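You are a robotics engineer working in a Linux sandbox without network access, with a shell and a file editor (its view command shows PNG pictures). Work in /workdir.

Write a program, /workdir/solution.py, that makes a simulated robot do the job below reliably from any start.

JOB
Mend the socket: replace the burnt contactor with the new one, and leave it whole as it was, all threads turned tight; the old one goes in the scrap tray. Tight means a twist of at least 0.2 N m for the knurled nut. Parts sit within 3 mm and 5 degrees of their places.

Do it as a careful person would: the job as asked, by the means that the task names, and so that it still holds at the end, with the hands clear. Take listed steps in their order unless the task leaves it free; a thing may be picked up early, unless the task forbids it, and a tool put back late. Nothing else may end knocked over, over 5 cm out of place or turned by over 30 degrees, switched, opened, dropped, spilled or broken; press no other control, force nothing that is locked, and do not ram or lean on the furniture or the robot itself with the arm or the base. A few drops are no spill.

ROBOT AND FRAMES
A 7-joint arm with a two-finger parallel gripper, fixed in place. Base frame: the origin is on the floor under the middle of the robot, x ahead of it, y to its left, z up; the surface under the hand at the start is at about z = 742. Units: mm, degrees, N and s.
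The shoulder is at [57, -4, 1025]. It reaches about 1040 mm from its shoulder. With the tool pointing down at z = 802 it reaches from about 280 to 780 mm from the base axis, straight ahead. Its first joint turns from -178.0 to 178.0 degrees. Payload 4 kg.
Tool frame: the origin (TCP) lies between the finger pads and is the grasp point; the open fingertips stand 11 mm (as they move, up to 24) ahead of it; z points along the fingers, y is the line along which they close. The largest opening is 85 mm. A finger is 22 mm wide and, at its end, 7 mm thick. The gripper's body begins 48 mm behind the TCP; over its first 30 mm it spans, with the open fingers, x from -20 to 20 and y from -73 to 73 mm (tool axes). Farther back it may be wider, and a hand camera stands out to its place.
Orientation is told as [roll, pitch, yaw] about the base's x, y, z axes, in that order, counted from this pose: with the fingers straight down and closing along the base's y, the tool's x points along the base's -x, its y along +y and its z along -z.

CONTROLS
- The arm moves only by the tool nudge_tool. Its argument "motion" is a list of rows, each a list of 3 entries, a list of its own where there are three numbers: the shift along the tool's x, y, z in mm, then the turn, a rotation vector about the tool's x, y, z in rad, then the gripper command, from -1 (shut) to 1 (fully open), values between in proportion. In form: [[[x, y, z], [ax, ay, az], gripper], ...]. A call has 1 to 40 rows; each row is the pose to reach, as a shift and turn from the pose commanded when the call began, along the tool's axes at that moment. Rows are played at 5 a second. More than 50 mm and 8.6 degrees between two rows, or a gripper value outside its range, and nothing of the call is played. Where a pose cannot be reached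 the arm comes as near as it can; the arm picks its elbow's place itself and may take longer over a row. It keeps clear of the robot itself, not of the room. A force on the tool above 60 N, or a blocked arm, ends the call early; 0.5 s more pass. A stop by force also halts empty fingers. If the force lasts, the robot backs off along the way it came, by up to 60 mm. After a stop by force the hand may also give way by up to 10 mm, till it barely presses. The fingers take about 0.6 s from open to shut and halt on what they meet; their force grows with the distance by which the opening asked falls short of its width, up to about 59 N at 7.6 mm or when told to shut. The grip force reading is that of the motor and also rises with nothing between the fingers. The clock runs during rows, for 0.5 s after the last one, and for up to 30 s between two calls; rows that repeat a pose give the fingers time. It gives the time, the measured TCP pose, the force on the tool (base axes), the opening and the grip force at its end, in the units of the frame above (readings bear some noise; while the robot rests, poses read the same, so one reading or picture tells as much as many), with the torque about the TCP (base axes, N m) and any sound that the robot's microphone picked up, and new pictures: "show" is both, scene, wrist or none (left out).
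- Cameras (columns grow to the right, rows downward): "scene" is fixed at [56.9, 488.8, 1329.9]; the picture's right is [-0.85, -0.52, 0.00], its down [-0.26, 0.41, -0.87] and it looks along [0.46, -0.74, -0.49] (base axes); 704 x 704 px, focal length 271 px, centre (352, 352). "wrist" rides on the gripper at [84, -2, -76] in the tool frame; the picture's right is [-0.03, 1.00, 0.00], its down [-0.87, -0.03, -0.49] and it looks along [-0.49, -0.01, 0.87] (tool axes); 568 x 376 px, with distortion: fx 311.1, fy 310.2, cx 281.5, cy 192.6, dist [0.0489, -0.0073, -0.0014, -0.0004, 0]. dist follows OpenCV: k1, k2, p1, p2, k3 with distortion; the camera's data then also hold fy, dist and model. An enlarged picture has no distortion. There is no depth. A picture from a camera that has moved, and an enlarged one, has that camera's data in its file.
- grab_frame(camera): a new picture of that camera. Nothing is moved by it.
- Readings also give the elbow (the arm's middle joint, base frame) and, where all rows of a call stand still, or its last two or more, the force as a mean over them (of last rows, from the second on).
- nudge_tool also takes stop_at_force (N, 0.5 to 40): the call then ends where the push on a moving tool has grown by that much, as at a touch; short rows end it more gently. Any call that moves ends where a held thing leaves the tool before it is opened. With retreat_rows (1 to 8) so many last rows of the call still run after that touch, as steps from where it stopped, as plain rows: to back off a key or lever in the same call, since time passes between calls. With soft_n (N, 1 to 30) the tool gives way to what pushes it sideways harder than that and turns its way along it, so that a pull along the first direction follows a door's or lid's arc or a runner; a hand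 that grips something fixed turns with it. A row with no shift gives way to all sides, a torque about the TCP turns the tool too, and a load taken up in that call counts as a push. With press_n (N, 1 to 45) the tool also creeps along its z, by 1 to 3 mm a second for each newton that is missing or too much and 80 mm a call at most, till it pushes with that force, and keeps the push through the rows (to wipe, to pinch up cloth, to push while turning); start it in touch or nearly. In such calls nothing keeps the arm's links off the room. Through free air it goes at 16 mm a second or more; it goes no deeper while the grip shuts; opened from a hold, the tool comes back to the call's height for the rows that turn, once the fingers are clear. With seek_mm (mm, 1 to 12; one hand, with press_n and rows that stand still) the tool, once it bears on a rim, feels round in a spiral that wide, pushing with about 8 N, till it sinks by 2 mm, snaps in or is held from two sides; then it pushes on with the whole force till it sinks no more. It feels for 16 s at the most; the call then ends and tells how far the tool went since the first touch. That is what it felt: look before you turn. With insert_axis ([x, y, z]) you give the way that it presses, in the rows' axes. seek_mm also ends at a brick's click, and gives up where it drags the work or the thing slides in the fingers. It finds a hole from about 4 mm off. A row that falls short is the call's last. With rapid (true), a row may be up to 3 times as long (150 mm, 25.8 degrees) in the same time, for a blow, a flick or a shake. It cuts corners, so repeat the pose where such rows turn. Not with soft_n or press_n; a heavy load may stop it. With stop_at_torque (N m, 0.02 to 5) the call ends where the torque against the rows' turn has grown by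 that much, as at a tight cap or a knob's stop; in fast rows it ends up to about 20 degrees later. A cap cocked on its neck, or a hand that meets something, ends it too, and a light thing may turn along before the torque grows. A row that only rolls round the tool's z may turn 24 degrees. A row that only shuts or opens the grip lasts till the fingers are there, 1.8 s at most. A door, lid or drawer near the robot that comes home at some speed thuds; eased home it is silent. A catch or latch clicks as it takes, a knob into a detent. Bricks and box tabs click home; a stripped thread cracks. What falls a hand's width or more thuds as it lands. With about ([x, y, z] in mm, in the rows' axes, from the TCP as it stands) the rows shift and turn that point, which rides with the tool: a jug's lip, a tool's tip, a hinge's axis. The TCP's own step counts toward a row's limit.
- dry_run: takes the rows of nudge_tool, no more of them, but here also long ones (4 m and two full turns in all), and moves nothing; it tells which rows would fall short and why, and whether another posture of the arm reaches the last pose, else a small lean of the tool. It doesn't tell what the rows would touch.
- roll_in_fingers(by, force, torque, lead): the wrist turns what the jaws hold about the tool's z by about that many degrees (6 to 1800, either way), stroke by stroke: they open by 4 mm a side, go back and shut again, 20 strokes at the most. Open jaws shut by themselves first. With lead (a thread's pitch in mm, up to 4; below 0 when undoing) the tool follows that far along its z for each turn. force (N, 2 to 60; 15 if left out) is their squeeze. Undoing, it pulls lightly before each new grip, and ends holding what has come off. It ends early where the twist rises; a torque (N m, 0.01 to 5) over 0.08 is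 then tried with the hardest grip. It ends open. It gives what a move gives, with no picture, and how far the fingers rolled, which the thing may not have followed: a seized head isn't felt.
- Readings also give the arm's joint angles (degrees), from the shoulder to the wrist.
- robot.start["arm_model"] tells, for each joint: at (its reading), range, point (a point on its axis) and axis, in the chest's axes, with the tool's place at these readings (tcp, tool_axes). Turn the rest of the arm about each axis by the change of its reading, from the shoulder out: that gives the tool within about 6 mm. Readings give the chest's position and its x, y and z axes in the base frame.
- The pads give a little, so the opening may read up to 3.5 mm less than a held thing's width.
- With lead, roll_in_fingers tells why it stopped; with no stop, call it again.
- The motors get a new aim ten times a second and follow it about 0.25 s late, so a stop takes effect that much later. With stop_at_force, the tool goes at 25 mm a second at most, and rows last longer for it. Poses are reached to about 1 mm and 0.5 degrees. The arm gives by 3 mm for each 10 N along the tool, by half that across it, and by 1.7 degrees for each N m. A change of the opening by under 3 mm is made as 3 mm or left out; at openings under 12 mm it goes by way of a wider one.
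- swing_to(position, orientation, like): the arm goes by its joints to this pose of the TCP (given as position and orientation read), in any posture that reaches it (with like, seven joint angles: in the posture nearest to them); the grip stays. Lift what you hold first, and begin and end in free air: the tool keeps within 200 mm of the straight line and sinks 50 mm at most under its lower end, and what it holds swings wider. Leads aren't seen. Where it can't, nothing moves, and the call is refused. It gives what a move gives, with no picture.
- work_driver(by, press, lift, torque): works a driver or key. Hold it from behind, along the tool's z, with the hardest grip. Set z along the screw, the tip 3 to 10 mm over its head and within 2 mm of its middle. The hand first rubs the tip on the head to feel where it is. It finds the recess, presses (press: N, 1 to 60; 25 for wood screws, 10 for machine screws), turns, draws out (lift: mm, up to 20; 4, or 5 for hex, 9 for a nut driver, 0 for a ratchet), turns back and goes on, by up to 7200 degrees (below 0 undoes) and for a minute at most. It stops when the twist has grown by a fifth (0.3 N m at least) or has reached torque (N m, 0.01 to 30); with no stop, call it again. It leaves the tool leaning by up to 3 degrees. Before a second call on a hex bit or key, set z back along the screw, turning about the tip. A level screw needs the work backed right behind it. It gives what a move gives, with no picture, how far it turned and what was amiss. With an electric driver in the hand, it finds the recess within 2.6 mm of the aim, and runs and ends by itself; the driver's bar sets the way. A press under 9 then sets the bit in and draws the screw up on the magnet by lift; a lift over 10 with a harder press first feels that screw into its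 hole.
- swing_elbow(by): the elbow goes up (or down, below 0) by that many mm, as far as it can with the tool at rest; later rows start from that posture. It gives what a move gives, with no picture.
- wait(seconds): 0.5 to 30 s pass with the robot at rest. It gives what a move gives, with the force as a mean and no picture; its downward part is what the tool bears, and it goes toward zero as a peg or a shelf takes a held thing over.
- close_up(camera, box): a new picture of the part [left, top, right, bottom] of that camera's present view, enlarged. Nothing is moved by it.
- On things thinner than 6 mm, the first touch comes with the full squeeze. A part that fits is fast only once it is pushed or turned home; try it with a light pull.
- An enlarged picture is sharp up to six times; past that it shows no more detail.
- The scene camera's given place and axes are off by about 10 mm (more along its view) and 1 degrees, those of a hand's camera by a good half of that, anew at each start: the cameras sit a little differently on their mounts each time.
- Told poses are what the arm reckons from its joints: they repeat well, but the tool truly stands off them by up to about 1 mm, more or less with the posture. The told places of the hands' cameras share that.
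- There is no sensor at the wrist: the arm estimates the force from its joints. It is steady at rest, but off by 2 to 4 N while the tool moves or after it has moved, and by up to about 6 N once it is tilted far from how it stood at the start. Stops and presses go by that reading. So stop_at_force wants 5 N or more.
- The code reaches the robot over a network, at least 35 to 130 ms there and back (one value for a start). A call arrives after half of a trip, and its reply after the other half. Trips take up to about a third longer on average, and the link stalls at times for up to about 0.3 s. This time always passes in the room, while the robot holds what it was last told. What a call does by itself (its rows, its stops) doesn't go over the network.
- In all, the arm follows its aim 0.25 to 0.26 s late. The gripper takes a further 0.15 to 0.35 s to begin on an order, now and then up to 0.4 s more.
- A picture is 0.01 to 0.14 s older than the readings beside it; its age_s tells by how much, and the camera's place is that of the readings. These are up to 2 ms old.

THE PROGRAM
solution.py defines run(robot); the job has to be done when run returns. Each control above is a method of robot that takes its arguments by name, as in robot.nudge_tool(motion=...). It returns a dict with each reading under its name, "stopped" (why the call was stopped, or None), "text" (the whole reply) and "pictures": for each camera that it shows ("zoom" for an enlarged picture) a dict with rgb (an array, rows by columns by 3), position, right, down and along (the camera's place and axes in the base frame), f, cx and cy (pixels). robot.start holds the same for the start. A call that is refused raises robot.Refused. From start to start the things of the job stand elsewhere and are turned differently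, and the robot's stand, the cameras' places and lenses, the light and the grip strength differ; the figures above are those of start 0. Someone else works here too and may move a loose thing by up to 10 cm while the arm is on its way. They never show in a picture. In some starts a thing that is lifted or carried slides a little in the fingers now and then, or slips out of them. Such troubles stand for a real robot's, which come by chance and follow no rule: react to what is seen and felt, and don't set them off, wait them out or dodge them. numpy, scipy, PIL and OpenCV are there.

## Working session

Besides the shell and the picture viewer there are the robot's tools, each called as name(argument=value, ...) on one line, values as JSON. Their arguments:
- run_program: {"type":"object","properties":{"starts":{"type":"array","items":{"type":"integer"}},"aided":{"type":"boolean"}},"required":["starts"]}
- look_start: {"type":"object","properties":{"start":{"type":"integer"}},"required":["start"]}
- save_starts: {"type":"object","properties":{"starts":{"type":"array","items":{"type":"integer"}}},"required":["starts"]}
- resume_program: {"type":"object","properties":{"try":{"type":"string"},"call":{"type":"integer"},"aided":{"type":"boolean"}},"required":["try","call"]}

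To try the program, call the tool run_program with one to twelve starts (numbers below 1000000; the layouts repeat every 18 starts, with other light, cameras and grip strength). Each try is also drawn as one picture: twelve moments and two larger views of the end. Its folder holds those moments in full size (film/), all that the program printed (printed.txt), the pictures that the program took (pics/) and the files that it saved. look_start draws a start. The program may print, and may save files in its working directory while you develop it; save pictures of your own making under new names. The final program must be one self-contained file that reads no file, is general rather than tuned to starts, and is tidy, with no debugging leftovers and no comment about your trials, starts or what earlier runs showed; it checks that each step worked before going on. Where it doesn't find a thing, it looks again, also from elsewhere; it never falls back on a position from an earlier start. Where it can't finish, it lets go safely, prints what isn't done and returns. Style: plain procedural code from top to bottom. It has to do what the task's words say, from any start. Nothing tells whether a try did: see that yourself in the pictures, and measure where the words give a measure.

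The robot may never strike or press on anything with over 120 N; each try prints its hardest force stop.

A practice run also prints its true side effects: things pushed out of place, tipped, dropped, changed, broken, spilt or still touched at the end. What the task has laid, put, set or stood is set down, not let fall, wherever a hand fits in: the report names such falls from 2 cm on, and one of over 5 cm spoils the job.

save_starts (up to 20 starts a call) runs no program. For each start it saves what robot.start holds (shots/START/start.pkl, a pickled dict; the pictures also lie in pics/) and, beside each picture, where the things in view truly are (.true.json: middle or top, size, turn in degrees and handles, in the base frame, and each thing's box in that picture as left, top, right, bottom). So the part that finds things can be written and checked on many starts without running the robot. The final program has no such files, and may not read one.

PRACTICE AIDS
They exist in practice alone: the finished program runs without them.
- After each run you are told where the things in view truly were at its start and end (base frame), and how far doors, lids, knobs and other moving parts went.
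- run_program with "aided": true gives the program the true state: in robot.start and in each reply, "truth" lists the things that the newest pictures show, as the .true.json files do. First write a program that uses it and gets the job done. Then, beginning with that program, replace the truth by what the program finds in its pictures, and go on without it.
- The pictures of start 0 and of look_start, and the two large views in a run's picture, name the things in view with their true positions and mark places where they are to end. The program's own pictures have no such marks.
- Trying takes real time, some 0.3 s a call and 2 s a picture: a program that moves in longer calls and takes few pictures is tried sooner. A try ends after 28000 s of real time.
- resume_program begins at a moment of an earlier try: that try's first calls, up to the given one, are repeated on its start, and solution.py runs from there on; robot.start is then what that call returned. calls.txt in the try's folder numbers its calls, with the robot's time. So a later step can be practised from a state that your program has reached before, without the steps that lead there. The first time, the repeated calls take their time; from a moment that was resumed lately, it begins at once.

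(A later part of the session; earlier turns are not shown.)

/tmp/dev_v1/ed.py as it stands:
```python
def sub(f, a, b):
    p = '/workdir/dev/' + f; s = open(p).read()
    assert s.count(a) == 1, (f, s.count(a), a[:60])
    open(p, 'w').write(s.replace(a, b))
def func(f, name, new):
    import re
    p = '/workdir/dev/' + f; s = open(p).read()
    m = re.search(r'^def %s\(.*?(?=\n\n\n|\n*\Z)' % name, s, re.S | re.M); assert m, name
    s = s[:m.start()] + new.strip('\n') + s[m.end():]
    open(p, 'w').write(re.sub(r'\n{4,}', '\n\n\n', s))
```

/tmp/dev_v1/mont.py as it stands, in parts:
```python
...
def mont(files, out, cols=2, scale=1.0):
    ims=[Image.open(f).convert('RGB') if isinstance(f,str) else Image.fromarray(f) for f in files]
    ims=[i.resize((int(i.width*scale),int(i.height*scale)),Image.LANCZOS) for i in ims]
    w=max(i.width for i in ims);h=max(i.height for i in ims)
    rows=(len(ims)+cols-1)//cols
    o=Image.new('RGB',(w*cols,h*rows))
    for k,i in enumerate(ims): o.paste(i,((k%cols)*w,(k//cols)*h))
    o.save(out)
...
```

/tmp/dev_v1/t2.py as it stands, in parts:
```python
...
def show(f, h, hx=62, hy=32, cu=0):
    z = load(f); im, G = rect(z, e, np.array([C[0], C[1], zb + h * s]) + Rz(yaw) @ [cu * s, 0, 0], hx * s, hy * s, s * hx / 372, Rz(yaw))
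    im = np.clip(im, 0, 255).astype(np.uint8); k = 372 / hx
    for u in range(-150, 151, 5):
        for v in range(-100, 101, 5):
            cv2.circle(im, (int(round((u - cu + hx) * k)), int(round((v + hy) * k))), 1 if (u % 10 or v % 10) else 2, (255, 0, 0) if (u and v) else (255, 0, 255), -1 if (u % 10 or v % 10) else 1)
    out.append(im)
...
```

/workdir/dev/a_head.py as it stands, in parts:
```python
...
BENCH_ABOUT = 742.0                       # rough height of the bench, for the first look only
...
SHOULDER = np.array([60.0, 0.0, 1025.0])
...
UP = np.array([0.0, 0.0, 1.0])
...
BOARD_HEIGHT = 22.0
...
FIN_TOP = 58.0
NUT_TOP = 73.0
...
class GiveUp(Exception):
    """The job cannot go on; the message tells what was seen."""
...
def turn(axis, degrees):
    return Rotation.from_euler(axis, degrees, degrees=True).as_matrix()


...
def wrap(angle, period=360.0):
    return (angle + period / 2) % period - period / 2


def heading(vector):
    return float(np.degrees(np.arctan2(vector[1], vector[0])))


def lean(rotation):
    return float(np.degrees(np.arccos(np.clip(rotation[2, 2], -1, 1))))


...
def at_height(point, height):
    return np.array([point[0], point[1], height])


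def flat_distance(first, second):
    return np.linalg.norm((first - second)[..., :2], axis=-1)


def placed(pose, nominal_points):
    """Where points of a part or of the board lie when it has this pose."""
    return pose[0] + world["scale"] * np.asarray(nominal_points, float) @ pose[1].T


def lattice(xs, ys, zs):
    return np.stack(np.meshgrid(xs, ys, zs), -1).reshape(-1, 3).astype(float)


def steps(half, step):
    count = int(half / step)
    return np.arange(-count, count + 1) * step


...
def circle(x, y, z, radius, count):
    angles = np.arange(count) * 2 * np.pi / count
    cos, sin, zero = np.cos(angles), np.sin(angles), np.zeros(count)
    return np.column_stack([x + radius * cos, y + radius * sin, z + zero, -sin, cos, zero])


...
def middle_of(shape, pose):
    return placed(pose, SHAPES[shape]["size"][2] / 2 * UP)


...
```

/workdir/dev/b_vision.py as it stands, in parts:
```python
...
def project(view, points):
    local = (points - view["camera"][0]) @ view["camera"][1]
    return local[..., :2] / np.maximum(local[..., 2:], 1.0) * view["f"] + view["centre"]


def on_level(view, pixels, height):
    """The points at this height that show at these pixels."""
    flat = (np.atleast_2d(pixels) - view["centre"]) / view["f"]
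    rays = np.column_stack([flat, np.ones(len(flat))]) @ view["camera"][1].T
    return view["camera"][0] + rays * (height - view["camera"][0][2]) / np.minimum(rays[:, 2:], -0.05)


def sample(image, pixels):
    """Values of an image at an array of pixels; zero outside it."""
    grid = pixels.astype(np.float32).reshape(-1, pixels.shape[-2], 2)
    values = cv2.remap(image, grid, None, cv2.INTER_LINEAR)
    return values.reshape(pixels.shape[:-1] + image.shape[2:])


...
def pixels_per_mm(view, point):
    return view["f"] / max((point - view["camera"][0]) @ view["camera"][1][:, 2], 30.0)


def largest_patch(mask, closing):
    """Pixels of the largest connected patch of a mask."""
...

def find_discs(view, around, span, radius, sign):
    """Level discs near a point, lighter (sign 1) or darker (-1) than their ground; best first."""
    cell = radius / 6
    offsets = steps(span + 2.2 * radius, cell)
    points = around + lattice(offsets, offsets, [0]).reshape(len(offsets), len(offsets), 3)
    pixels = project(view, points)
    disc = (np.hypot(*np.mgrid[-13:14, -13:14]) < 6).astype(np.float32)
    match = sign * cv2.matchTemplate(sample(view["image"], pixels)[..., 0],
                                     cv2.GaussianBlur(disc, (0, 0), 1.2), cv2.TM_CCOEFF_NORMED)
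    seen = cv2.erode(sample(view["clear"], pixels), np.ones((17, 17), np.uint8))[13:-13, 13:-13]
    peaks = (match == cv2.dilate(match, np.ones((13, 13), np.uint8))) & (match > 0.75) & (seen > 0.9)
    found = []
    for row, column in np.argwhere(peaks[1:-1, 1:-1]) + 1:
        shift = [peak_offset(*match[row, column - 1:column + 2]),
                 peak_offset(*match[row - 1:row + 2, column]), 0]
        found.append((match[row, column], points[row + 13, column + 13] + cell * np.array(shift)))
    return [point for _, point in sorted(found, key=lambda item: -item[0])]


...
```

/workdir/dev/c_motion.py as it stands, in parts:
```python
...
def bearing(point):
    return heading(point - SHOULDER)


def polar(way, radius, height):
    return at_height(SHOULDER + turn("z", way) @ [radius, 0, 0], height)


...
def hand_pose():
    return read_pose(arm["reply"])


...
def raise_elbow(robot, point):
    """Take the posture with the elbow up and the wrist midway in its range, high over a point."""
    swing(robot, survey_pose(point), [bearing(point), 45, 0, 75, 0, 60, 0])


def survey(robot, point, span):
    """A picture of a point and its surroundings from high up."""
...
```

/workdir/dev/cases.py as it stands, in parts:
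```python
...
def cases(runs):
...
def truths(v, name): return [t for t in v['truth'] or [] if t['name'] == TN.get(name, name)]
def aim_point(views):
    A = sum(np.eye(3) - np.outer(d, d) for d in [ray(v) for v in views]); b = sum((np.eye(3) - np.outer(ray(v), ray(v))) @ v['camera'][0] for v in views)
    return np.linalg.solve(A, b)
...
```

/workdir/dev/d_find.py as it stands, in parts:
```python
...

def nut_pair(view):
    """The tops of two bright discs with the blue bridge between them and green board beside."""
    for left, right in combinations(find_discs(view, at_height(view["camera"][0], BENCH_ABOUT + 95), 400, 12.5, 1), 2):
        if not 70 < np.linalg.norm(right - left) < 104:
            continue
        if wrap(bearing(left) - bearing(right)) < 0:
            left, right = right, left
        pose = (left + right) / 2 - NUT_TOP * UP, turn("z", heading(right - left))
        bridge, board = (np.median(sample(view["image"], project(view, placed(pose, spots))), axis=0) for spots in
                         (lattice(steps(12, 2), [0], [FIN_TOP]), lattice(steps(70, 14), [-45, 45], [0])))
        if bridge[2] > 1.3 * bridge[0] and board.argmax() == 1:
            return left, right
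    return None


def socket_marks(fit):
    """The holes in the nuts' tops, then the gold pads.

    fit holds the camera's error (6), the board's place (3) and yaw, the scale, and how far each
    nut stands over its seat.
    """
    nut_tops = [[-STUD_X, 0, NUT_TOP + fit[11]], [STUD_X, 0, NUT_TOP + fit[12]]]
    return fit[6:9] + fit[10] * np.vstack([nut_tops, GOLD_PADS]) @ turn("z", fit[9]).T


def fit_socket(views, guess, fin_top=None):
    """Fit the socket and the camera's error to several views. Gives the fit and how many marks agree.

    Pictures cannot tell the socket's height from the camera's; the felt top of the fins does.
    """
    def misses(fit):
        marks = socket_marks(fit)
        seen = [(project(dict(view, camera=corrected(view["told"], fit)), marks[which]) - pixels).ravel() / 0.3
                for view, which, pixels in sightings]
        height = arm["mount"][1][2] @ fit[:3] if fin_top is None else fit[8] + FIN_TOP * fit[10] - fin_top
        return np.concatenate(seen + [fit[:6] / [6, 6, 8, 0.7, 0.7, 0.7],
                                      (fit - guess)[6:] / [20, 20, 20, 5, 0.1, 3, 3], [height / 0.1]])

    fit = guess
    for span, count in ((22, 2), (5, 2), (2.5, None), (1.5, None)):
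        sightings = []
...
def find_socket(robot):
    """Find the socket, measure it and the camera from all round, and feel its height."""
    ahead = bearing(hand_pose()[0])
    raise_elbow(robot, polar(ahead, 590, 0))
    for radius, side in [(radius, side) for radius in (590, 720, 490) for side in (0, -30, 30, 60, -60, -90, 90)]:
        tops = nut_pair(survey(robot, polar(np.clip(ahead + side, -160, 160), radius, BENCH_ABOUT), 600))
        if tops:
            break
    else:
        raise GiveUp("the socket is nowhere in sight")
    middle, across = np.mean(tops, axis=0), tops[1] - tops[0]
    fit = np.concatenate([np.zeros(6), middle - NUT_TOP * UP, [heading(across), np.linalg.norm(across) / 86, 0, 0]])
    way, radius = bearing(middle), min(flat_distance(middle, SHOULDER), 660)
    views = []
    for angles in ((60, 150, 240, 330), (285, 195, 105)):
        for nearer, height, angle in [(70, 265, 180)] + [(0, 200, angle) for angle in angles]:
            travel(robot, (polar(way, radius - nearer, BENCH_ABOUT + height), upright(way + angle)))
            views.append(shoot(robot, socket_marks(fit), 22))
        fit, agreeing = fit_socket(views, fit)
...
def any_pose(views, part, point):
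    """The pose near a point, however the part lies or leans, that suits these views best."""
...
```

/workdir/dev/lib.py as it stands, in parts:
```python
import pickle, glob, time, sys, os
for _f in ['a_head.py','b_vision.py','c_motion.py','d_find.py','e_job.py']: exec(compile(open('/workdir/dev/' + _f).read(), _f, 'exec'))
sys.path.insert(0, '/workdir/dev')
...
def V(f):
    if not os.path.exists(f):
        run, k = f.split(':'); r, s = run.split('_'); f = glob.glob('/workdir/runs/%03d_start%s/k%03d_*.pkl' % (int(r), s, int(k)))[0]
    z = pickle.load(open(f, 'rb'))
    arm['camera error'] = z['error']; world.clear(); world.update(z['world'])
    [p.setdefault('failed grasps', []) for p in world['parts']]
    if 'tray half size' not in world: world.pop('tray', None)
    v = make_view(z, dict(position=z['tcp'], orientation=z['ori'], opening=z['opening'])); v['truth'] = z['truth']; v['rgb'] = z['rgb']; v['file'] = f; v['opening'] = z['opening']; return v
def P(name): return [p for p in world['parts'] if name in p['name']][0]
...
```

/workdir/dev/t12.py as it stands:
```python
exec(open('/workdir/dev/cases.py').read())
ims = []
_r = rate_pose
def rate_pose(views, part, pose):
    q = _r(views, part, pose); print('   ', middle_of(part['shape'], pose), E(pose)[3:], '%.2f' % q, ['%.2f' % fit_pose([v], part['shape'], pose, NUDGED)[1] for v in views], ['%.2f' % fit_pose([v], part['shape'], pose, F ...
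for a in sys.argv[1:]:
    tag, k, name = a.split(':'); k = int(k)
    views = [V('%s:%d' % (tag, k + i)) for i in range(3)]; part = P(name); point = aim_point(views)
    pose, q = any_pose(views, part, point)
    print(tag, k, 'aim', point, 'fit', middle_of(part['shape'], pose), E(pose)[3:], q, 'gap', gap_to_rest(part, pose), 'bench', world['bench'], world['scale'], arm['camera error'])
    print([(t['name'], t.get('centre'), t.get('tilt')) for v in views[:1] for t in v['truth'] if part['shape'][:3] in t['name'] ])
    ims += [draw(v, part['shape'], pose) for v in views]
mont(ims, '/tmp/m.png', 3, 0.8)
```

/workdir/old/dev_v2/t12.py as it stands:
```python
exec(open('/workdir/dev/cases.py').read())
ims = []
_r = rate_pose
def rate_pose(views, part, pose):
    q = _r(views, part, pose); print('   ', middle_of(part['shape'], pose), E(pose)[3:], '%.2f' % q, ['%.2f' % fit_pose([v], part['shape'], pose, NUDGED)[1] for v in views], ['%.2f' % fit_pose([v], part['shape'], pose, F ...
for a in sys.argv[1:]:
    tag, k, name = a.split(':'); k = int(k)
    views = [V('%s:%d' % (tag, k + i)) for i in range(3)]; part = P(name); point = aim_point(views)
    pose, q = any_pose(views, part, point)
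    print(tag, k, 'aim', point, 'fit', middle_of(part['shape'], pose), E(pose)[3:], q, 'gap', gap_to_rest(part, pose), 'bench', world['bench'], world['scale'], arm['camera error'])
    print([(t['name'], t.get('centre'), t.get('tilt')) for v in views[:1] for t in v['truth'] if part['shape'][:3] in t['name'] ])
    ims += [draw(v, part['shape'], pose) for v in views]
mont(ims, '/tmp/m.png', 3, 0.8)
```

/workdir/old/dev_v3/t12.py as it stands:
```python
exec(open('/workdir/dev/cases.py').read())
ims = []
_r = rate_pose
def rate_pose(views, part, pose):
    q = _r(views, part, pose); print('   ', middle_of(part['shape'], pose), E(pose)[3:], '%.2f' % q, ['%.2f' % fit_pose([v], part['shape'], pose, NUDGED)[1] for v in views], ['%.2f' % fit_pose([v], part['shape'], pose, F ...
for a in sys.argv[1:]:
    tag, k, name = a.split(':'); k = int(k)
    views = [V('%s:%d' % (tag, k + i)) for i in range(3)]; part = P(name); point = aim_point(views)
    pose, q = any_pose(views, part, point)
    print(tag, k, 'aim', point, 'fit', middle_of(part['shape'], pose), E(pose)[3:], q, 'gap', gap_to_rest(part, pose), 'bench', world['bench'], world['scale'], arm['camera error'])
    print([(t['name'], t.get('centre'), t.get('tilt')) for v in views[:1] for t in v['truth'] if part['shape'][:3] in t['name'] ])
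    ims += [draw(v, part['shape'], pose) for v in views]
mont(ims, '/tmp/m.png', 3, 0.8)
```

run_program(starts=[52,54,55,56,57,58,59,60,61,62,63,64], aided=true)

```text
start 52: the program ran to its end; ended at 1494 s after 792 calls; force stops 0; side effects: none; picture: runs/026_start52/film.png
truly, at the start (base frame, mm): contactor middle [493.0, 220.0, 745.0], turned -37.0 degrees; guide frame middle [617.0, 271.0, 778.0], turned -94.0 degrees; pusher block middle [617.0, 271.0, 786.0], turned -94.0 degrees; finned bridge middle [617.0, 271.0, 806.0], turned -94.0 degrees; knurled nut middle [620.0, 312.0, 819.0], turned -176.0 degrees; knurled nut middle [614.0, 229.0, 819.0], turned -138.0 degrees; burnt contactor middle [617.0, 271.0, 767.0], turned -94.0 degrees; scrap top [702.0, 39.0, 742.0], turned -107.0 degrees; scrap tray middle [702.0, 39.0, 753.0], turned -107.0 degrees
truly, at the end (base frame, mm): guide frame middle [617.0, 270.0, 778.0], turned -94.0 degrees; finned bridge middle [617.0, 270.0, 806.0], turned -94.0 degrees; knurled nut middle [620.0, 312.0, 818.0], turned -148.0 degrees; knurled nut middle [614.0, 229.0, 818.0], turned -98.0 degrees; burnt contactor middle [704.0, 38.0, 749.0], turned -17.0 degrees; scrap top [702.0, 39.0, 742.0], turned -107.0 degrees; scrap tray middle [702.0, 39.0, 753.0], turned -107.0 degrees; leaflet middle [910.0, 330.0, 863.0], turned -107.0 degrees

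start 54: the program ran to its end; ended at 1375 s after 741 calls; force stops 0; side effects: none; picture: runs/026_start54/film.png
truly, at the start (base frame, mm): contactor middle [503.0, -26.0, 755.0], turned 178.0 degrees; guide frame middle [603.0, 170.0, 786.0], turned -95.0 degrees; pusher block middle [603.0, 170.0, 794.0], turned -95.0 degrees; finned bridge middle [603.0, 170.0, 816.0], turned -95.0 degrees; knurled nut middle [607.0, 216.0, 829.0], turned -95.0 degrees; knurled nut middle [599.0, 125.0, 830.0], turned 46.0 degrees; burnt contactor middle [603.0, 170.0, 773.0], turned -95.0 degrees; scrap top [663.0, -83.0, 746.0], turned -86.0 degrees
truly, at the end (base frame, mm): contactor middle [604.0, 171.0, 773.0], turned -95.0 degrees; guide frame middle [604.0, 171.0, 786.0], turned -95.0 degrees; pusher block middle [604.0, 171.0, 794.0], turned -95.0 degrees; finned bridge middle [603.0, 170.0, 815.0], turned -95.0 degrees; knurled nut middle [607.0, 216.0, 829.0], turned 83.0 degrees; knurled nut middle [599.0, 125.0, 829.0], turned -59.0 degrees; burnt contactor middle [665.0, -79.0, 753.0], turned 8.0 degrees; scrap top [663.0, -83.0, 746.0], turned -86.0 degrees; scrap tray middle [663.0, -83.0, 756.0], turned -86.0 degrees; leaflet middle [885.0, 84.0, 882.0], turned -94.0 degrees

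start 55: the program ran to its end; ended at 1284 s after 705 calls; force stops 0; side effects: none; picture: runs/026_start55/film.png
truly, at the start (base frame, mm): contactor middle [598.0, 74.0, 761.0], turned 31.0 degrees; guide frame middle [685.0, 294.0, 788.0], turned -95.0 degrees; pusher block middle [685.0, 294.0, 796.0], turned -95.0 degrees; finned bridge middle [685.0, 294.0, 816.0], turned -95.0 degrees; knurled nut middle [689.0, 336.0, 828.0], turned -95.0 degrees; knurled nut middle [681.0, 251.0, 830.0], turned 67.0 degrees; burnt contactor middle [685.0, 294.0, 776.0], turned -95.0 degrees; scrap top [768.0, 46.0, 751.0], turned -100.0 degrees
truly, at the end (base frame, mm): contactor middle [685.0, 294.0, 776.0], turned 85.0 degrees; guide frame middle [685.0, 293.0, 788.0], turned -95.0 degrees; pusher block middle [686.0, 293.0, 796.0], turned 175.0 degrees; finned bridge middle [685.0, 294.0, 816.0], turned -95.0 degrees; knurled nut middle [689.0, 336.0, 828.0], turned 17.0 degrees; knurled nut middle [681.0, 251.0, 828.0], turned -91.0 degrees; burnt contactor middle [768.0, 48.0, 758.0], turned -11.0 degrees; scrap top [768.0, 46.0, 751.0], turned -100.0 degrees; scrap tray middle [768.0, 46.0, 762.0], turned -100.0 degrees; leaflet middle [969.0, 195.0, 886.0], turned -91.0 degrees

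start 56: the program ran to its end; ended at 1536 s after 857 calls; force stops 0; side effects: none; picture: runs/026_start56/film.png
truly, at the start (base frame, mm): contactor middle [546.0, 34.0, 754.0], turned -38.0 degrees; guide frame middle [572.0, 313.0, 783.0], turned -83.0 degrees; pusher block middle [572.0, 313.0, 790.0], turned -83.0 degrees; finned bridge middle [572.0, 313.0, 812.0], turned -83.0 degrees; knurled nut middle [567.0, 357.0, 825.0], turned -83.0 degrees; knurled nut middle [577.0, 269.0, 826.0], turned 81.0 degrees; burnt contactor middle [572.0, 313.0, 770.0], turned -83.0 degrees; scrap top [688.0, 89.0, 744.0], turned -75.0 degrees; scrap tray middle [688.0, 89.0, 754.0], turned -75.0 degrees
truly, at the end (base frame, mm): contactor middle [573.0, 313.0, 771.0], turned -84.0 degrees; guide frame middle [572.0, 313.0, 783.0], turned -83.0 degrees; pusher block middle [571.0, 313.0, 791.0], turned -84.0 degrees; finned bridge middle [572.0, 313.0, 812.0], turned -83.0 degrees; knurled nut middle [567.0, 357.0, 825.0], turned -93.0 degrees; knurled nut middle [577.0, 269.0, 825.0], turned -158.0 degrees; burnt contactor middle [689.0, 89.0, 751.0], turned -157.0 degrees; scrap top [688.0, 89.0, 744.0], turned -75.0 degrees; scrap tray middle [688.0, 89.0, 754.0], turned -75.0 degrees; leaflet middle [895.0, 301.0, 863.0], turned -88.0 degrees

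start 57: the program ran to its end; ended at 1132 s after 631 calls; force stops 0; side effects: none; picture: runs/026_start57/film.png
truly, at the start (base frame, mm): contactor middle [511.0, 208.0, 749.0], turned -80.0 degrees; guide frame middle [671.0, 256.0, 782.0], turned -95.0 degrees; pusher block middle [671.0, 256.0, 789.0], turned -95.0 degrees; finned bridge middle [671.0, 256.0, 808.0], turned -95.0 degrees; knurled nut middle [674.0, 297.0, 822.0], turned 7.0 degrees; knurled nut middle [667.0, 214.0, 820.0], turned -95.0 degrees; burnt contactor middle [671.0, 256.0, 770.0], turned -95.0 degrees; scrap top [732.0, 18.0, 746.0], turned -104.0 degrees
truly, at the end (base frame, mm): guide frame middle [670.0, 255.0, 782.0], turned -95.0 degrees; finned bridge middle [671.0, 256.0, 808.0], turned -95.0 degrees; knurled nut middle [667.0, 214.0, 820.0], turned 31.0 degrees; burnt contactor middle [732.0, 17.0, 753.0], turned -14.0 degrees; scrap top [732.0, 18.0, 746.0], turned -104.0 degrees; scrap tray middle [732.0, 18.0, 757.0], turned -104.0 degrees; leaflet middle [958.0, 142.0, 883.0], turned -99.0 degrees

start 58: the program ran to its end; ended at 155 s after 69 calls; force stops 0; side effects: none; picture: runs/026_start58/film.png
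truly, at the start (base frame, mm): contactor middle [83.0, -430.0, 755.0], turned -90.0 degrees; guide frame middle [275.0, -546.0, 784.0], turned 178.0 degrees; pusher block middle [275.0, -546.0, 791.0], turned 178.0 degrees; finned bridge middle [275.0, -546.0, 811.0], turned 178.0 degrees; knurled nut middle [317.0, -547.0, 824.0], turned -124.0 degrees; knurled nut middle [234.0, -544.0, 825.0], turned 165.0 degrees; scrap top [7.0, -655.0, 748.0], turned 180.0 degrees; scrap tray middle [7.0, -655.0, 759.0], turned 180.0 degrees; leaflet middle [302.0, -827.0, 872.0], turned -178.0 degrees
truly, at the end (base frame, mm): contactor middle [83.0, -430.0, 755.0], turned -90.0 degrees; guide frame middle [275.0, -546.0, 784.0], turned 178.0 degrees; finned bridge middle [275.0, -546.0, 811.0], turned 178.0 degrees; knurled nut middle [317.0, -547.0, 824.0], turned -124.0 degrees; knurled nut middle [234.0, -544.0, 825.0], turned 165.0 degrees; scrap top [7.0, -655.0, 748.0], turned 180.0 degrees
Stopped: the socket is nowhere in sight. Not done: find the socket; find the new contactor; find the scrap tray; undo the left nut; undo the right nut; take off the bridge; take off the pusher block; take off the guide frame; put the burnt contactor in the scrap tray; fit the new contactor; refit the guide frame; refit the pusher block; refit the bridge; start the left nut; start the right nut; run the nuts down; tighten the nuts; see that the burnt contactor is still in the tray.

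start 59: the program ran to its end; ended at 1066 s after 636 calls; force stops 0; side effects: none; picture: runs/026_start59/film.png
truly, at the start (base frame, mm): contactor middle [584.0, -58.0, 755.0], turned 139.0 degrees; guide frame middle [600.0, 205.0, 781.0], turned -95.0 degrees; pusher block middle [600.0, 205.0, 788.0], turned -95.0 degrees; finned bridge middle [600.0, 205.0, 808.0], turned -95.0 degrees; knurled nut middle [604.0, 245.0, 821.0], turned -35.0 degrees; knurled nut middle [596.0, 164.0, 820.0], turned -95.0 degrees; burnt contactor middle [600.0, 205.0, 770.0], turned -95.0 degrees; scrap top [696.0, -46.0, 747.0], turned -96.0 degrees
truly, at the end (base frame, mm): guide frame middle [601.0, 205.0, 781.0], turned -95.0 degrees; finned bridge middle [601.0, 205.0, 808.0], turned -95.0 degrees; knurled nut middle [604.0, 245.0, 820.0], turned -37.0 degrees; knurled nut middle [596.0, 164.0, 820.0], turned -163.0 degrees; burnt contactor middle [699.0, -17.0, 753.0], turned -18.0 degrees; scrap top [696.0, -46.0, 747.0], turned -96.0 degrees; scrap tray middle [696.0, -46.0, 757.0], turned -96.0 degrees; leaflet middle [894.0, 90.0, 866.0], turned -90.0 degrees

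start 60: the program ran to its end; ended at 1097 s after 640 calls; force stops 0; side effects: none; picture: runs/026_start60/film.png
truly, at the start (base frame, mm): contactor middle [523.0, 94.0, 761.0], turned 9.0 degrees; guide frame middle [550.0, 339.0, 787.0], turned -84.0 degrees; pusher block middle [550.0, 339.0, 794.0], turned -84.0 degrees; finned bridge middle [550.0, 339.0, 814.0], turned -84.0 degrees; knurled nut middle [546.0, 380.0, 826.0], turned -84.0 degrees; knurled nut middle [555.0, 298.0, 826.0], turned 108.0 degrees; burnt contactor middle [550.0, 339.0, 776.0], turned -84.0 degrees; scrap top [666.0, 124.0, 752.0], turned -100.0 degrees
truly, at the end (base frame, mm): guide frame middle [549.0, 339.0, 787.0], turned -84.0 degrees; finned bridge middle [550.0, 339.0, 814.0], turned -83.0 degrees; knurled nut middle [546.0, 380.0, 826.0], turned -150.0 degrees; knurled nut middle [555.0, 298.0, 826.0], turned 69.0 degrees; burnt contactor middle [667.0, 124.0, 759.0], turned -9.0 degrees; scrap top [666.0, 124.0, 752.0], turned -100.0 degrees; scrap tray middle [666.0, 124.0, 763.0], turned -100.0 degrees; leaflet middle [843.0, 275.0, 871.0], turned -88.0 degrees

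start 61: the program ran to its end; ended at 1337 s after 716 calls; force stops 0; side effects: none; picture: runs/026_start61/film.png
truly, at the start (base frame, mm): contactor middle [470.0, 194.0, 740.0], turned 125.0 degrees; guide frame middle [580.0, 334.0, 776.0], turned -92.0 degrees; pusher block middle [580.0, 334.0, 784.0], turned -92.0 degrees; finned bridge middle [580.0, 334.0, 805.0], turned -92.0 degrees; knurled nut middle [582.0, 379.0, 819.0], turned -80.0 degrees; knurled nut middle [579.0, 288.0, 818.0], turned -92.0 degrees; burnt contactor middle [580.0, 334.0, 763.0], turned -92.0 degrees; scrap top [667.0, 80.0, 736.0], turned -108.0 degrees
truly, at the end (base frame, mm): contactor middle [580.0, 334.0, 763.0], turned 88.0 degrees; guide frame middle [581.0, 333.0, 776.0], turned -92.0 degrees; pusher block middle [580.0, 333.0, 784.0], turned -2.0 degrees; finned bridge middle [581.0, 334.0, 805.0], turned -92.0 degrees; knurled nut middle [582.0, 379.0, 818.0], turned 163.0 degrees; knurled nut middle [579.0, 288.0, 818.0], turned 61.0 degrees; burnt contactor middle [668.0, 80.0, 744.0], turned -18.0 degrees; scrap top [667.0, 80.0, 736.0], turned -108.0 degrees; scrap tray middle [667.0, 80.0, 747.0], turned -108.0 degrees; leaflet middle [868.0, 320.0, 871.0], turned -88.0 degrees

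start 62: the program ran to its end; ended at 1745 s after 945 calls; force stops 0; side effects: none; picture: runs/026_start62/film.png
truly, at the start (base frame, mm): contactor middle [392.0, 336.0, 748.0], turned -139.0 degrees; guide frame middle [599.0, 316.0, 779.0], turned -87.0 degrees; pusher block middle [599.0, 316.0, 786.0], turned -87.0 degrees; finned bridge middle [599.0, 316.0, 805.0], turned -87.0 degrees; knurled nut middle [597.0, 356.0, 817.0], turned -87.0 degrees; knurled nut middle [601.0, 276.0, 817.0], turned -87.0 degrees; burnt contactor middle [599.0, 316.0, 768.0], turned -87.0 degrees; scrap top [724.0, 90.0, 745.0], turned -102.0 degrees; leaflet middle [834.0, 382.0, 874.0], turned -97.0 degrees
truly, at the end (base frame, mm): contactor middle [599.0, 317.0, 768.0], turned -88.0 degrees; guide frame middle [599.0, 317.0, 779.0], turned -87.0 degrees; pusher block middle [600.0, 317.0, 786.0], turned -87.0 degrees; finned bridge middle [599.0, 316.0, 805.0], turned -87.0 degrees; knurled nut middle [597.0, 356.0, 817.0], turned 87.0 degrees; knurled nut middle [601.0, 276.0, 817.0], turned -39.0 degrees; burnt contactor middle [724.0, 91.0, 752.0], turned 167.0 degrees; scrap top [724.0, 90.0, 745.0], turned -102.0 degrees; scrap tray middle [724.0, 90.0, 756.0], turned -102.0 degrees; leaflet middle [835.0, 383.0, 874.0], turned -97.0 degrees

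start 63: the program ran to its end; ended at 1597 s after 739 calls; force stops 0; side effects: none; picture: runs/026_start63/film.png
truly, at the start (base frame, mm): contactor middle [672.0, -65.0, 756.0], turned -146.0 degrees; guide frame middle [670.0, 176.0, 784.0], turned -88.0 degrees; pusher block middle [670.0, 176.0, 792.0], turned -88.0 degrees; finned bridge middle [670.0, 176.0, 812.0], turned -88.0 degrees; knurled nut middle [668.0, 219.0, 826.0], turned 41.0 degrees; knurled nut middle [671.0, 133.0, 826.0], turned -124.0 degrees; burnt contactor middle [670.0, 176.0, 772.0], turned -88.0 degrees; scrap top [768.0, -65.0, 747.0], turned -95.0 degrees
truly, at the end (base frame, mm): guide frame middle [670.0, 175.0, 784.0], turned -88.0 degrees; finned bridge middle [669.0, 176.0, 812.0], turned -88.0 degrees; knurled nut middle [668.0, 219.0, 831.0], turned 48.0 degrees; knurled nut middle [552.0, 96.0, 757.0], turned 70.0 degrees
Stopped: the right nut is nowhere in sight. Not done: start the right nut; run the nuts down; tighten the nuts; see that the burnt contactor is still in the tray.

start 64: the program ran to its end; ended at 1212 s after 665 calls; force stops 0; side effects: none; picture: runs/026_start64/film.png
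truly, at the start (base frame, mm): contactor middle [465.0, 184.0, 757.0], turned -90.0 degrees; guide frame middle [590.0, 325.0, 791.0], turned -84.0 degrees; pusher block middle [590.0, 325.0, 799.0], turned -84.0 degrees; finned bridge middle [590.0, 325.0, 820.0], turned -84.0 degrees; knurled nut middle [585.0, 369.0, 832.0], turned -84.0 degrees; knurled nut middle [595.0, 282.0, 832.0], turned -84.0 degrees; burnt contactor middle [590.0, 325.0, 779.0], turned -84.0 degrees; scrap top [697.0, 89.0, 754.0], turned -64.0 degrees
truly, at the end (base frame, mm): contactor middle [590.0, 326.0, 779.0], turned -84.0 degrees; guide frame middle [590.0, 326.0, 791.0], turned -84.0 degrees; pusher block middle [591.0, 326.0, 799.0], turned -84.0 degrees; finned bridge middle [590.0, 325.0, 820.0], turned -84.0 degrees; knurled nut middle [585.0, 369.0, 832.0], turned -133.0 degrees; knurled nut middle [595.0, 282.0, 832.0], turned -97.0 degrees; burnt contactor middle [696.0, 91.0, 761.0], turned 26.0 degrees; scrap top [697.0, 89.0, 754.0], turned -64.0 degrees; scrap tray middle [697.0, 89.0, 764.0], turned -64.0 degrees; leaflet middle [869.0, 266.0, 880.0], turned -81.0 degrees
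```

```bash
cd /workdir; dev/S 26 63 | cut -c1-700; cat > dev/t18.py <<'E'
exec(open('/workdir/dev/cases.py').read())
ims=[]
for a in sys.argv[1:]:
    v=V(a); d=find_discs(v, at_height(v["camera"][0], BENCH_ABOUT + 95), 400, 12.5, 1)
    print(a,len(d),nut_pair(v) is not None)
    im=v['rgb'].copy()
    for p in d:
        x,y=project(v,p).astype(int); cv2.circle(im,(int(x),int(y)),14,(255,0,0),1)
    ims.append(im)
mont(ims,'/tmp/m.png',3,1)
E
python3 dev/t18.py 26_58:1 26_58:2 26_58:5 26_58:8 26_58:9 26_58:16
```

```text
63 : S2 0°q.82 569:feel-finned | 627:drop-right 633:!take 636:!see_part none S3 3°q.42 80°q.21 27°q.18 S3 82°q.39 78°q.40 S3 93°q.22 none S3 84°q.25 S3 none 98°q.21 S3 163°q.20 70°q.00 S3 78°q.25 113°q.37 S3 none 76°q.27 S3 97°q.21 80°q.23 76°q.16 S3 67°q.30 89°q.27 74°q.33 S3 102°q.19 98°q.20 89°q.18 S3 74°q.35 93°q.14 83°q.30 S1 66°q.46 S3 83°q.32 none 76°q.32 S3 84°q.07 none none S0 : the right nut is nowhere in sight. Not done: start the right nut; ru
26_58:1 1 False
26_58:2 0 False
26_58:5 0 False
26_58:8 1 False
26_58:9 0 False
26_58:16 0 False
```

View /tmp/m.png

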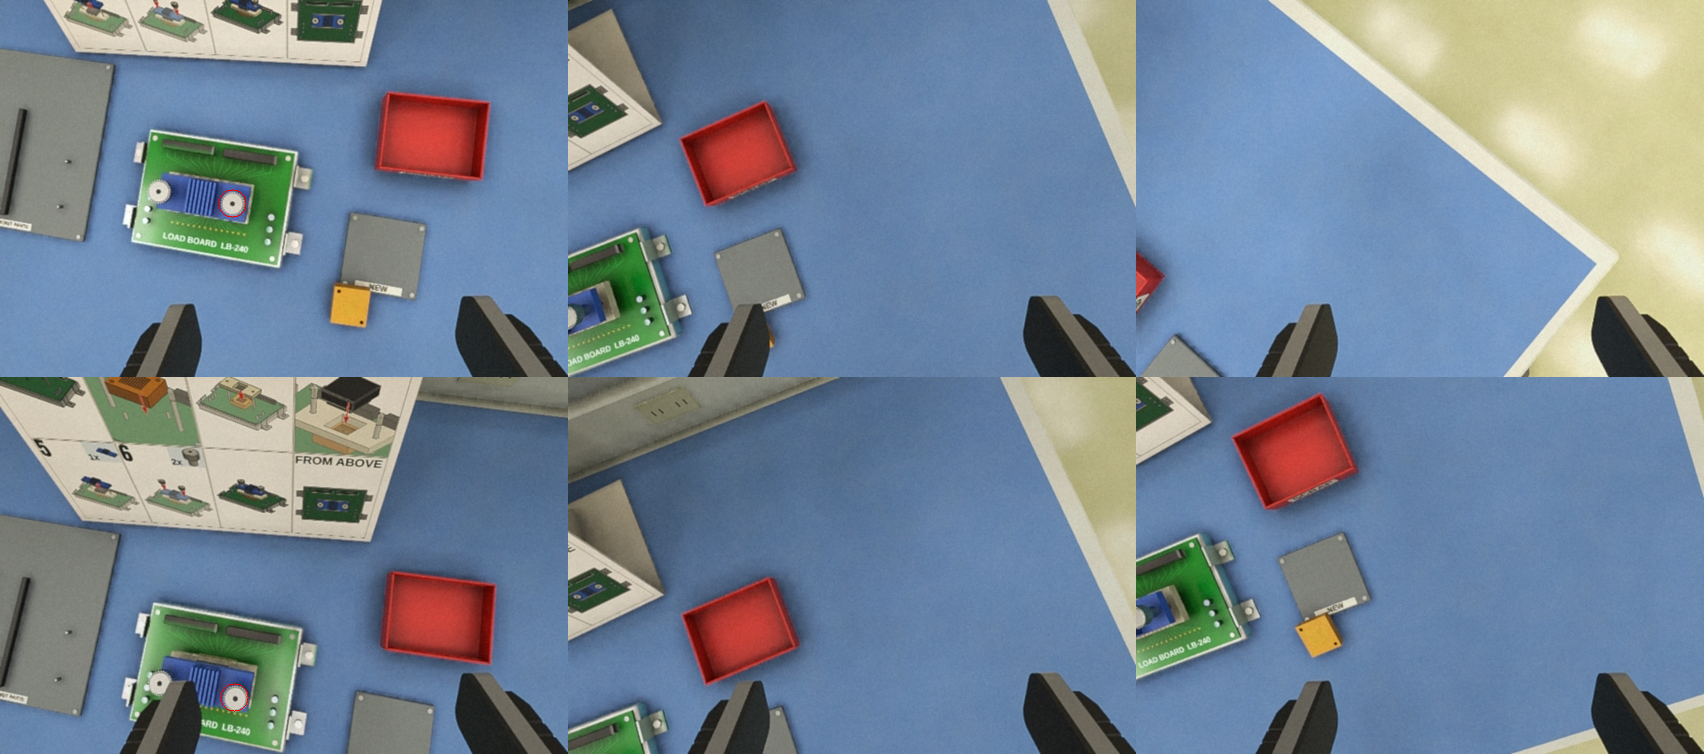

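```bash
cd /workdir; cat > dev/t19.py <<'E'
src=open('/workdir/dev/cases.py').read(); exec(src)
code=open('/workdir/dev/b_vision.py').read()
m=re.search(r'def find_discs.*?\n\n\n',code,re.S)[0].replace('def find_discs','def fd').replace('match > 0.75','match > 0.4').replace('[point for _, point in sorted(found, key=lambda item: -item[0])]','sorted(found, key=lambda item: -item[0])'); exec(m)
seen=set(); ims=[]; rows=[]
for f in sorted(glob.glob('/workdir/runs/0[12]*/k001_*.pkl'),reverse=True):
    s=f.split('start')[1].split('/')[0]
    if s in seen: continue
    try: v=V(f)
    except Exception as e: continue
    seen.add(s)
    ts=[np.array(t['centre'])+[0,0,13.5] for t in v['truth'] or [] if t['name']=='knurled nut']
    d=fd(v, at_height(v["camera"][0], BENCH_ABOUT + 95), 400, 12.5, 1)
    near=lambda p:any(np.linalg.norm(project(v,p)-project(v,t))<14 for t in ts)
    red,green,blue=np.moveaxis(v['image'],2,0)
    px=largest_patch((green>1.4*red)&(green>1.3*blue),15)
    c=on_level(v,np.median(px,axis=0),BENCH_ABOUT+22)[0] if len(px) else np.zeros(3)
    area=len(px)/pixels_per_mm(v,c)**2
    mat=np.median(v['image'].reshape(-1,3),axis=0)
    rows.append('%s T%s F%s A%.0f e%.0f m%.2f'%(s,[int(100*q) for q,p in d if near(p)][:2],[int(100*q) for q,p in d if not near(p)][:1],area/1000,flat_distance(c,np.mean(ts,axis=0)) if ts else -1,mat[1]/mat[2]))
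print(' | '.join(rows).replace(', ',','))
E
python3 dev/t19.py
```

```text
64 T[] F[86] A15 e15 m1.09 | 63 T[91,73] F[66] A14 e35 m1.07 | 62 T[90,90] F[78] A16 e19 m1.00 | 61 T[90,88] F[55] A20 e14 m0.89 | 60 T[85] F[72] A14 e33 m1.14 | 59 T[87,77] F[61] A15 e22 m1.00 | 58 T[86,68] F[67] A19 e18 m0.81 | 57 T[85,76] F[65] A9 e52 m1.13 | 56 T[84,79] F[67] A20 e28 m0.81 | 55 T[92,91] F[66] A13 e39 m0.93 | 54 T[86,82] F[68] A25 e10 m0.85 | 52 T[94,90] F[66] A17 e26 m0.81 | 53 T[] F[75] A5 e73 m1.30 | 51 T[92,87] F[64] A16 e23 m0.88 | 50 T[82,80] F[68] A21 e24 m1.09 | 49 T[79,79] F[64] A19 e58 m1.02 | 48 T[] F[65] A0 e707 m1.04 | 47 T[] F[67] A10 e53 m1.25 | 45 T[88,79] F[64] A18 e22 m0.82 | 41 T[68] F[68] A3 e80 m0.85 | 40 T[89] F[68] A11 e58 m1.03 | 46 T[93,91] F[68] A24 e3 m0.97 | 44 T[91,84] F[60] A9 e46 m0.88 | 43 T[87,84] F[62] A16 e60 m0.98 | 42 T[83] F[65] A9 e58 m0.96 | 39 T[81,76] F[67] A17 e27 m0.96 | 38 T[88] F[59] A13 e51 m1.04 | 37 T[88,78] F[68] A19 e27 m0.96 | 36 T[] F[67] A14 e75 m0.95 | 35 T[87,85] F[63] A15 e18 m0.99 | 34 T[95,91] F[63] A16 e30 m0.92 | 33 T[84,81] F[57] A19 e23 m0.91 | 32 T[87,85] F[59] A15 e52 m1.03 | 31 T[93,93] F[65] A20 e26 m0.93 | 30 T[88,87] F[62] A18 e19 m0.82 | 29 T[90,87] F[61] A16 e42 m1.00 | 27 T[] F[61] A0 e692 m0.84 | 23 T[] F[64] A4 e88 m0.91 | 20 T[] F[52] A12 e1451 m1.26 | 1 T[] F[45] A4 e426 m1.24 | 0 T[] F[52] A4 e397 m1.21 | 28 T[94,93] F[63] A18 e28 m0.84 | 26 T[93,91] F[63] A15 e32 m0.98 | 25 T[] F[67] A2 e95 m1.50 | 24 T[89,86] F[61] A11 e51 m0.98 | 22 T[] F[67] A10 e64 m0.91 | 21 T[] F[65] A1 e335 m1.03 | 19 T[] F[64] A0 e745 m1.00 | 18 T[91,87] F[75] A20 e23 m0.91 | 17 T[91] F[63] A14 e41 m1.08 | 3 T[] F[69] A12 e251 m0.94 | 12 T[] F[] A2 e126 m0.89 | 9 T[] F[66] A7 e67 m0.92 | 2 T[81,77] F[64] A16 e29 m0.92 | 16 T[94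,93] F[61] A15 e41 m0.90 | 15 T[84] F[65] A16 e6 m0.80 | 11 T[88] F[72] A21 e16 m0.92 | 10 T[88,85] F[71] A13 e46 m1.08 | 7 T[] F[70] A11 e65 m1.12 | 6 T[] F[55] A4 e67 m0.83 | 5 T[] F[61] A10 e59 m1.05 | 13 T[87,78] F[60] A12 e51 m1.09 | 8 T[] F[63] A11 e49 m1.09 | 4 T[79,79] F[68] A13 e26 m0.93 | 14 T[] F[64] A9 e65 m1.06
```

```bash
cd /workdir/dev && python3 - <<'E'
from ed import *
sub('b_vision.py', 'def find_discs(view, around, span, radius, sign):', 'def find_discs(view, around, span, radius, sign, likeness=0.75):')
sub('b_vision.py', '(match > 0.75)', '(match > likeness)')
func('d_find.py', 'nut_pair', '''
def nut_pair(view):
    """Two bright discs with a hole each, the blue bridge between them and green board beside."""
    discs = find_discs(view, at_height(view["camera"][0], BENCH_ABOUT + 95), 400, 12.5, 1, likeness=0.5)
    holes = [hole for disc in discs for hole in find_discs(view, disc, 5, 3, -1, likeness=0.7)[:1]]
    for left, right in combinations(holes, 2):
        if not 70 < np.linalg.norm(right - left) < 104:
            continue
        if wrap(bearing(left) - bearing(right)) < 0:
            left, right = right, left
        pose = (left + right) / 2 - NUT_TOP * UP, turn("z", heading(right - left))
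        bridge, board = (np.median(sample(view["image"], project(view, placed(pose, spots))), axis=0) for spots in
                         (lattice(steps(12, 2), [0], [FIN_TOP]), lattice(steps(70, 14), [-45, 45], [0])))
        if bridge[2] > 1.3 * bridge[0] and board.argmax() == 1:
            return left, right
    return None


def green_patch(view):
    """The middle of a patch as green as the load board, if one shows within the arm's reach."""
    red, green, blue = np.moveaxis(view["image"], 2, 0)
    pixels = largest_patch((green > 1.4 * red) & (green > 1.3 * blue), 15)
    if len(pixels) < 1000:
        return None
    middle = on_level(view, pixels.mean(0), BENCH_ABOUT + BOARD_HEIGHT)[0]
    return middle if 350 < flat_distance(middle, SHOULDER) < 850 else None


def spot_socket(robot):
    """Look over the bench, and closer at whatever is green, till the tops of the two nuts show."""
    ahead = bearing(hand_pose()[0])
    raise_elbow(robot, polar(ahead, 620, 0))
    for radius, side in product((620, 740, 490), (0, -30, 30, 60, -60, -90, 90)):
        place = polar(np.clip(ahead + side, -160, 160), radius, BENCH_ABOUT)
        for span in (600, 200, 150):
            view = survey(robot, place, span)
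            tops, place = nut_pair(view), green_patch(view)
            if tops:
                return tops
            if place is None:
                break
    raise GiveUp("the socket is nowhere in sight")
''')
sub('d_find.py', '''    ahead = bearing(hand_pose()[0])
    raise_elbow(robot, polar(ahead, 590, 0))
    for radius, side in [(radius, side) for radius in (590, 720, 490) for side in (0, -30, 30, 60, -60, -90, 90)]:
        tops = nut_pair(survey(robot, polar(np.clip(ahead + side, -160, 160), radius, BENCH_ABOUT), 600))
        if tops:
            break
    else:
        raise GiveUp("the socket is nowhere in sight")
''', '''    tops = spot_socket(robot)
''')
E
cat > t19.py <<'E'
exec(open('/workdir/dev/cases.py').read())
seen=set(); ims=[]; rows=[]; ok=0; n=0
for f in sorted(glob.glob('/workdir/runs/0[12]*/k00[1-5]_*.pkl')+glob.glob('/workdir/runs/026_start58/k*.pkl'),reverse=True):
    s=f.split('start')[1]
    if s in seen: continue
    try: v=V(f)
    except Exception as e: continue
    if v['tool'][0][2]<1080 or 'socket' not in f: continue
    seen.add(s); n+=1
    ts=[np.array(t['centre'])+[0,0,13.5] for t in v['truth'] or [] if t['name']=='knurled nut']
    vis=len(ts)==2 and all(sample(cv2.erode(v['clear'],np.ones((25,25),np.uint8)),project(v,np.array(ts)))>0.9)
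    tops=nut_pair(v)
    good=tops and all(any(np.linalg.norm(project(v,p)-project(v,t))<14 for t in ts) for p in tops)
    if good: ok+=1
    elif tops or vis: print(f[14:],'FALSE' if tops else 'MISS'); ims.append(v['rgb'])
print(ok,n)
if ims: mont(ims[:9],'/tmp/m.png',3,0.8)
E
cd ..; python3 dev/t19.py
```

```text
026_start64/k001_find_socket.pkl FALSE
026_start60/k001_find_socket.pkl MISS
71 135
```

```bash
cd /workdir; dev/L 26_63 615 760 'PIC|any_pose|sightings|see_part|best_pose' | sed -E 's/ pose=.*//' | cut -c1-130 | head -24
```

```text
616.0 #349 PIC k058_gauge_nut ('knurled nut',[668,219,831],817,48,0)
620.5 #353 PIC k059_see_part
620.5 #353 < best_pose (<[498.3 102.1 742.5] [0.7 -0.2 -88.3]>,0.81)
620.5 #353 < see_part True
626.8 #358 PIC k060_see_hold
626.8 #358 < best_pose (<[498. 102.4 742.8] [0. 0 -92.2]>,0.83)
636.1 #365 PIC k061_see_part ('knurled nut',[552,96,757],743,70,180)
636.1 #365 < best_pose (None,0.00)
636.1 #365 < best_pose (None,0.00)
636.1 #365 < see_part False
640.7 #369 PIC k062_views_round
645.5 #372 PIC k063_views_round
653.4 #375 PIC k064_views_round
653.4 #375 < any_pose (None,0.00)
658.5 #378 PIC k065_locate
658.5 #378 < sightings ([547.9 97.4 755.8],[592.9 -12.6 755.8],[602.7 215.5 777.9])
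662.8 #381 PIC k066_views_round
667.5 #384 PIC k067_views_round
675.4 #387 PIC k068_views_round
675.4 #387 < any_pose (<[552.6 94. 743. ] [-3.4 0.3 30.1]>,0.42)
687.0 #390 PIC k069_views_round
691.8 #393 PIC k070_views_round
699.7 #396 PIC k071_views_round
699.7 #396 < any_pose (<[572.8 -38.6 753.3] [80.4 -1.2 92. ]>,0.21)
```

```bash
cd /workdir; cp /tmp/m.png /tmp/m1.png; python3 dev/t12.py 26_63:66:right | cut -c1-150; python3 -c "
from PIL import Image
a,b=Image.open('/tmp/m1.png'),Image.open('/tmp/m.png'); c=Image.new('RGB',(max(a.width,b.width),a.height+b.height)); c.paste(a,(0,0)); c.paste(b,(0,a.height)); c.save('/tmp/m.png')"
```

```text
    [552.07  95.44 756.65] [-179.98   -0.78  -11.78] 0.83 ['0.86', '0.79', '0.85'] ['0.90', '0.84', '0.87']
    [551.64  95.31 756.56] [-179.7     1.41   44.02] 0.79 ['0.86', '0.73', '0.78'] ['0.86', '0.84', '0.86']
    [551.75  95.78 756.48] [-178.57   -0.61   47.  ] 0.79 ['0.79', '0.78', '0.80'] ['0.88', '0.80', '0.86']
    [551.6   95.41 756.54] [-179.51    1.34   31.84] 0.78 ['0.86', '0.69', '0.78'] ['0.89', '0.85', '0.85']
    [551.44  95.19 756.55] [-179.81    2.41   37.65] 0.77 ['0.83', '0.71', '0.76'] ['0.86', '0.82', '0.84']
    [552.39  94.77 743.16] [ -2.77  -2.   -11.54] -0.06 ['0.53', '0.45', '0.48'] ['0.58', '0.53', '0.50']
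    [551.92  95.53 756.63] [ 179.91    0.31 -101.04] 0.84 ['0.88', '0.82', '0.84'] ['0.88', '0.83', '0.82']
    [552.39  94.77 743.16] [   2.     -2.77 -101.64] -0.06 ['0.53', '0.45', '0.48'] ['0.58', '0.53', '0.50']
26_63 66 aim [548.16  97.24 754.89] fit [551.92  95.53 756.63] [ 179.91    0.31 -101.04] 0.8429331812565346 gap 0.33811712189299215 bench 742.75785405
[('knurled nut', [668.0, 219.0, 831.0], 0), ('knurled nut', [552.0, 96.0, 757.0], 180)]
```

View /tmp/m.png

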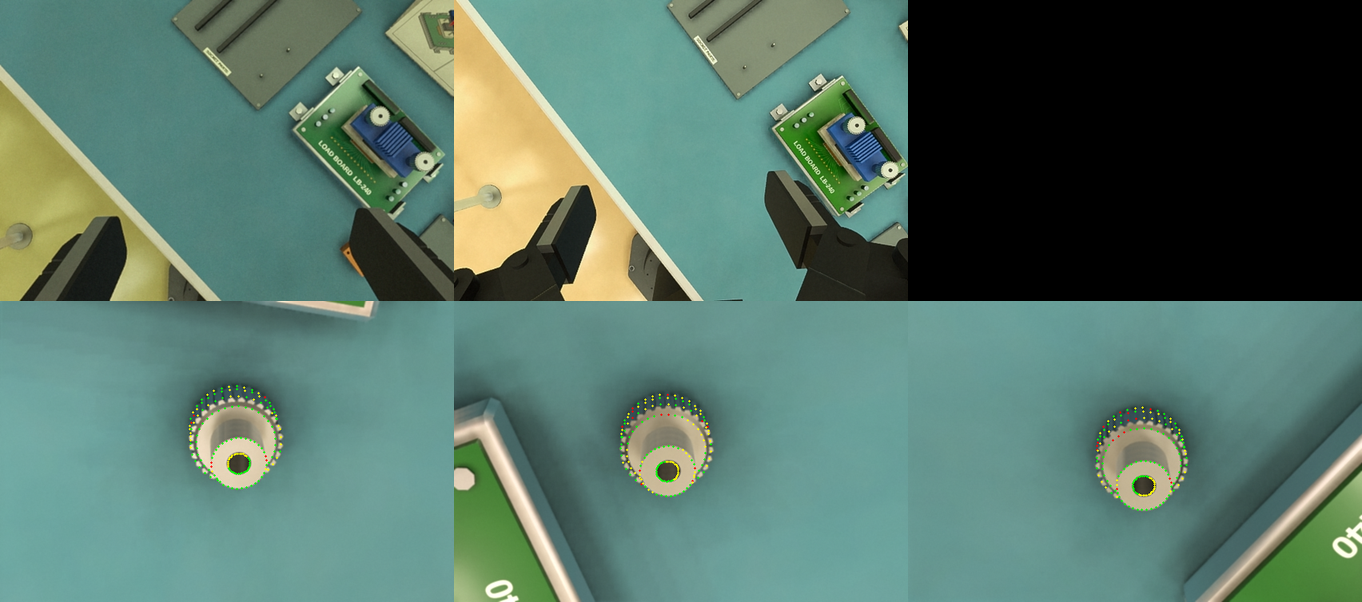

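```bash
cd /workdir; cat > dev/t20.py <<'E'
"""any_pose robustness with random aim offsets: t20.py shape n runs"""
exec(open('/workdir/dev/cases.py').read())
from multiprocessing import Pool
def one(job):
    (kind, name, pics), seed = job
    views = [V(p) for p in pics]; part = P(name); point = aim_point(views)
    ts = [t for v in views for t in truths(v, name) if flat_distance(np.array(t["centre"]), point) < 25]
    if not ts: return None
    t = ts[-1]; rng = np.random.default_rng(seed); point = np.array(t['centre']) + [*rng.uniform(-8, 8, 2), 0]
    t0 = time.process_time(); pose, q = any_pose(views, part, point); t0 = time.process_time() - t0
    if pose is None: return (pics[0], int(t['tilt']), False, 0, 0, t0)
    d = np.linalg.norm(middle_of(part['shape'], pose) - t['centre']); dl = abs(lean(pose[1]) - t['tilt'])
    if part['shape'] == 'frame': dl = min(dl, abs(180 - lean(pose[1]) - t['tilt']))
    return (pics[0], int(t['tilt']), bool(d < 3 and dl < 5 and q > 0.6), round(float(q), 2), int(lean(pose[1])), t0)
cs = [c for c in cases([int(r) for r in sys.argv[3:]]) if c[0] == 'round' and re.search(sys.argv[1], c[1])]
cv2.setNumThreads(1)
with Pool(2) as p: res = [r for r in p.map(one, [(c, 100 * i + s) for i, c in enumerate(cs) for s in range(int(sys.argv[2]))], 1) if r]
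print(sum(r[2] for r in res), 'ok of', len(res), 'cpu %.1f' % np.mean([r[5] for r in res]), 'q', np.percentile([r[3] for r in res if r[2]], [0, 10, 50])); print(*[r[:5] for r in res if not r[2]], sep='\n')
E
time timeout 575 python3 dev/t20.py nut 3 22 23 25 26
```

```text
130 ok of 138 cpu 6.6 q [0.66 0.79 0.84]
('23_40:148', 96, False, 0.2, 85)
('23_40:148', 96, False, 0.29, 81)
('23_40:148', 96, False, 0.44, 96)
('23_42:61', 180, False, 0.49, 71)
('23_42:61', 180, False, 0.42, 0)
('23_45:38', 67, False, 0.09, 124)
('25_52:20', 180, False, 0.42, 3)
('26_54:36', 180, False, 0.41, 161)
real	7m44.841s
user	15m11.105s
sys	0m6.549s
```

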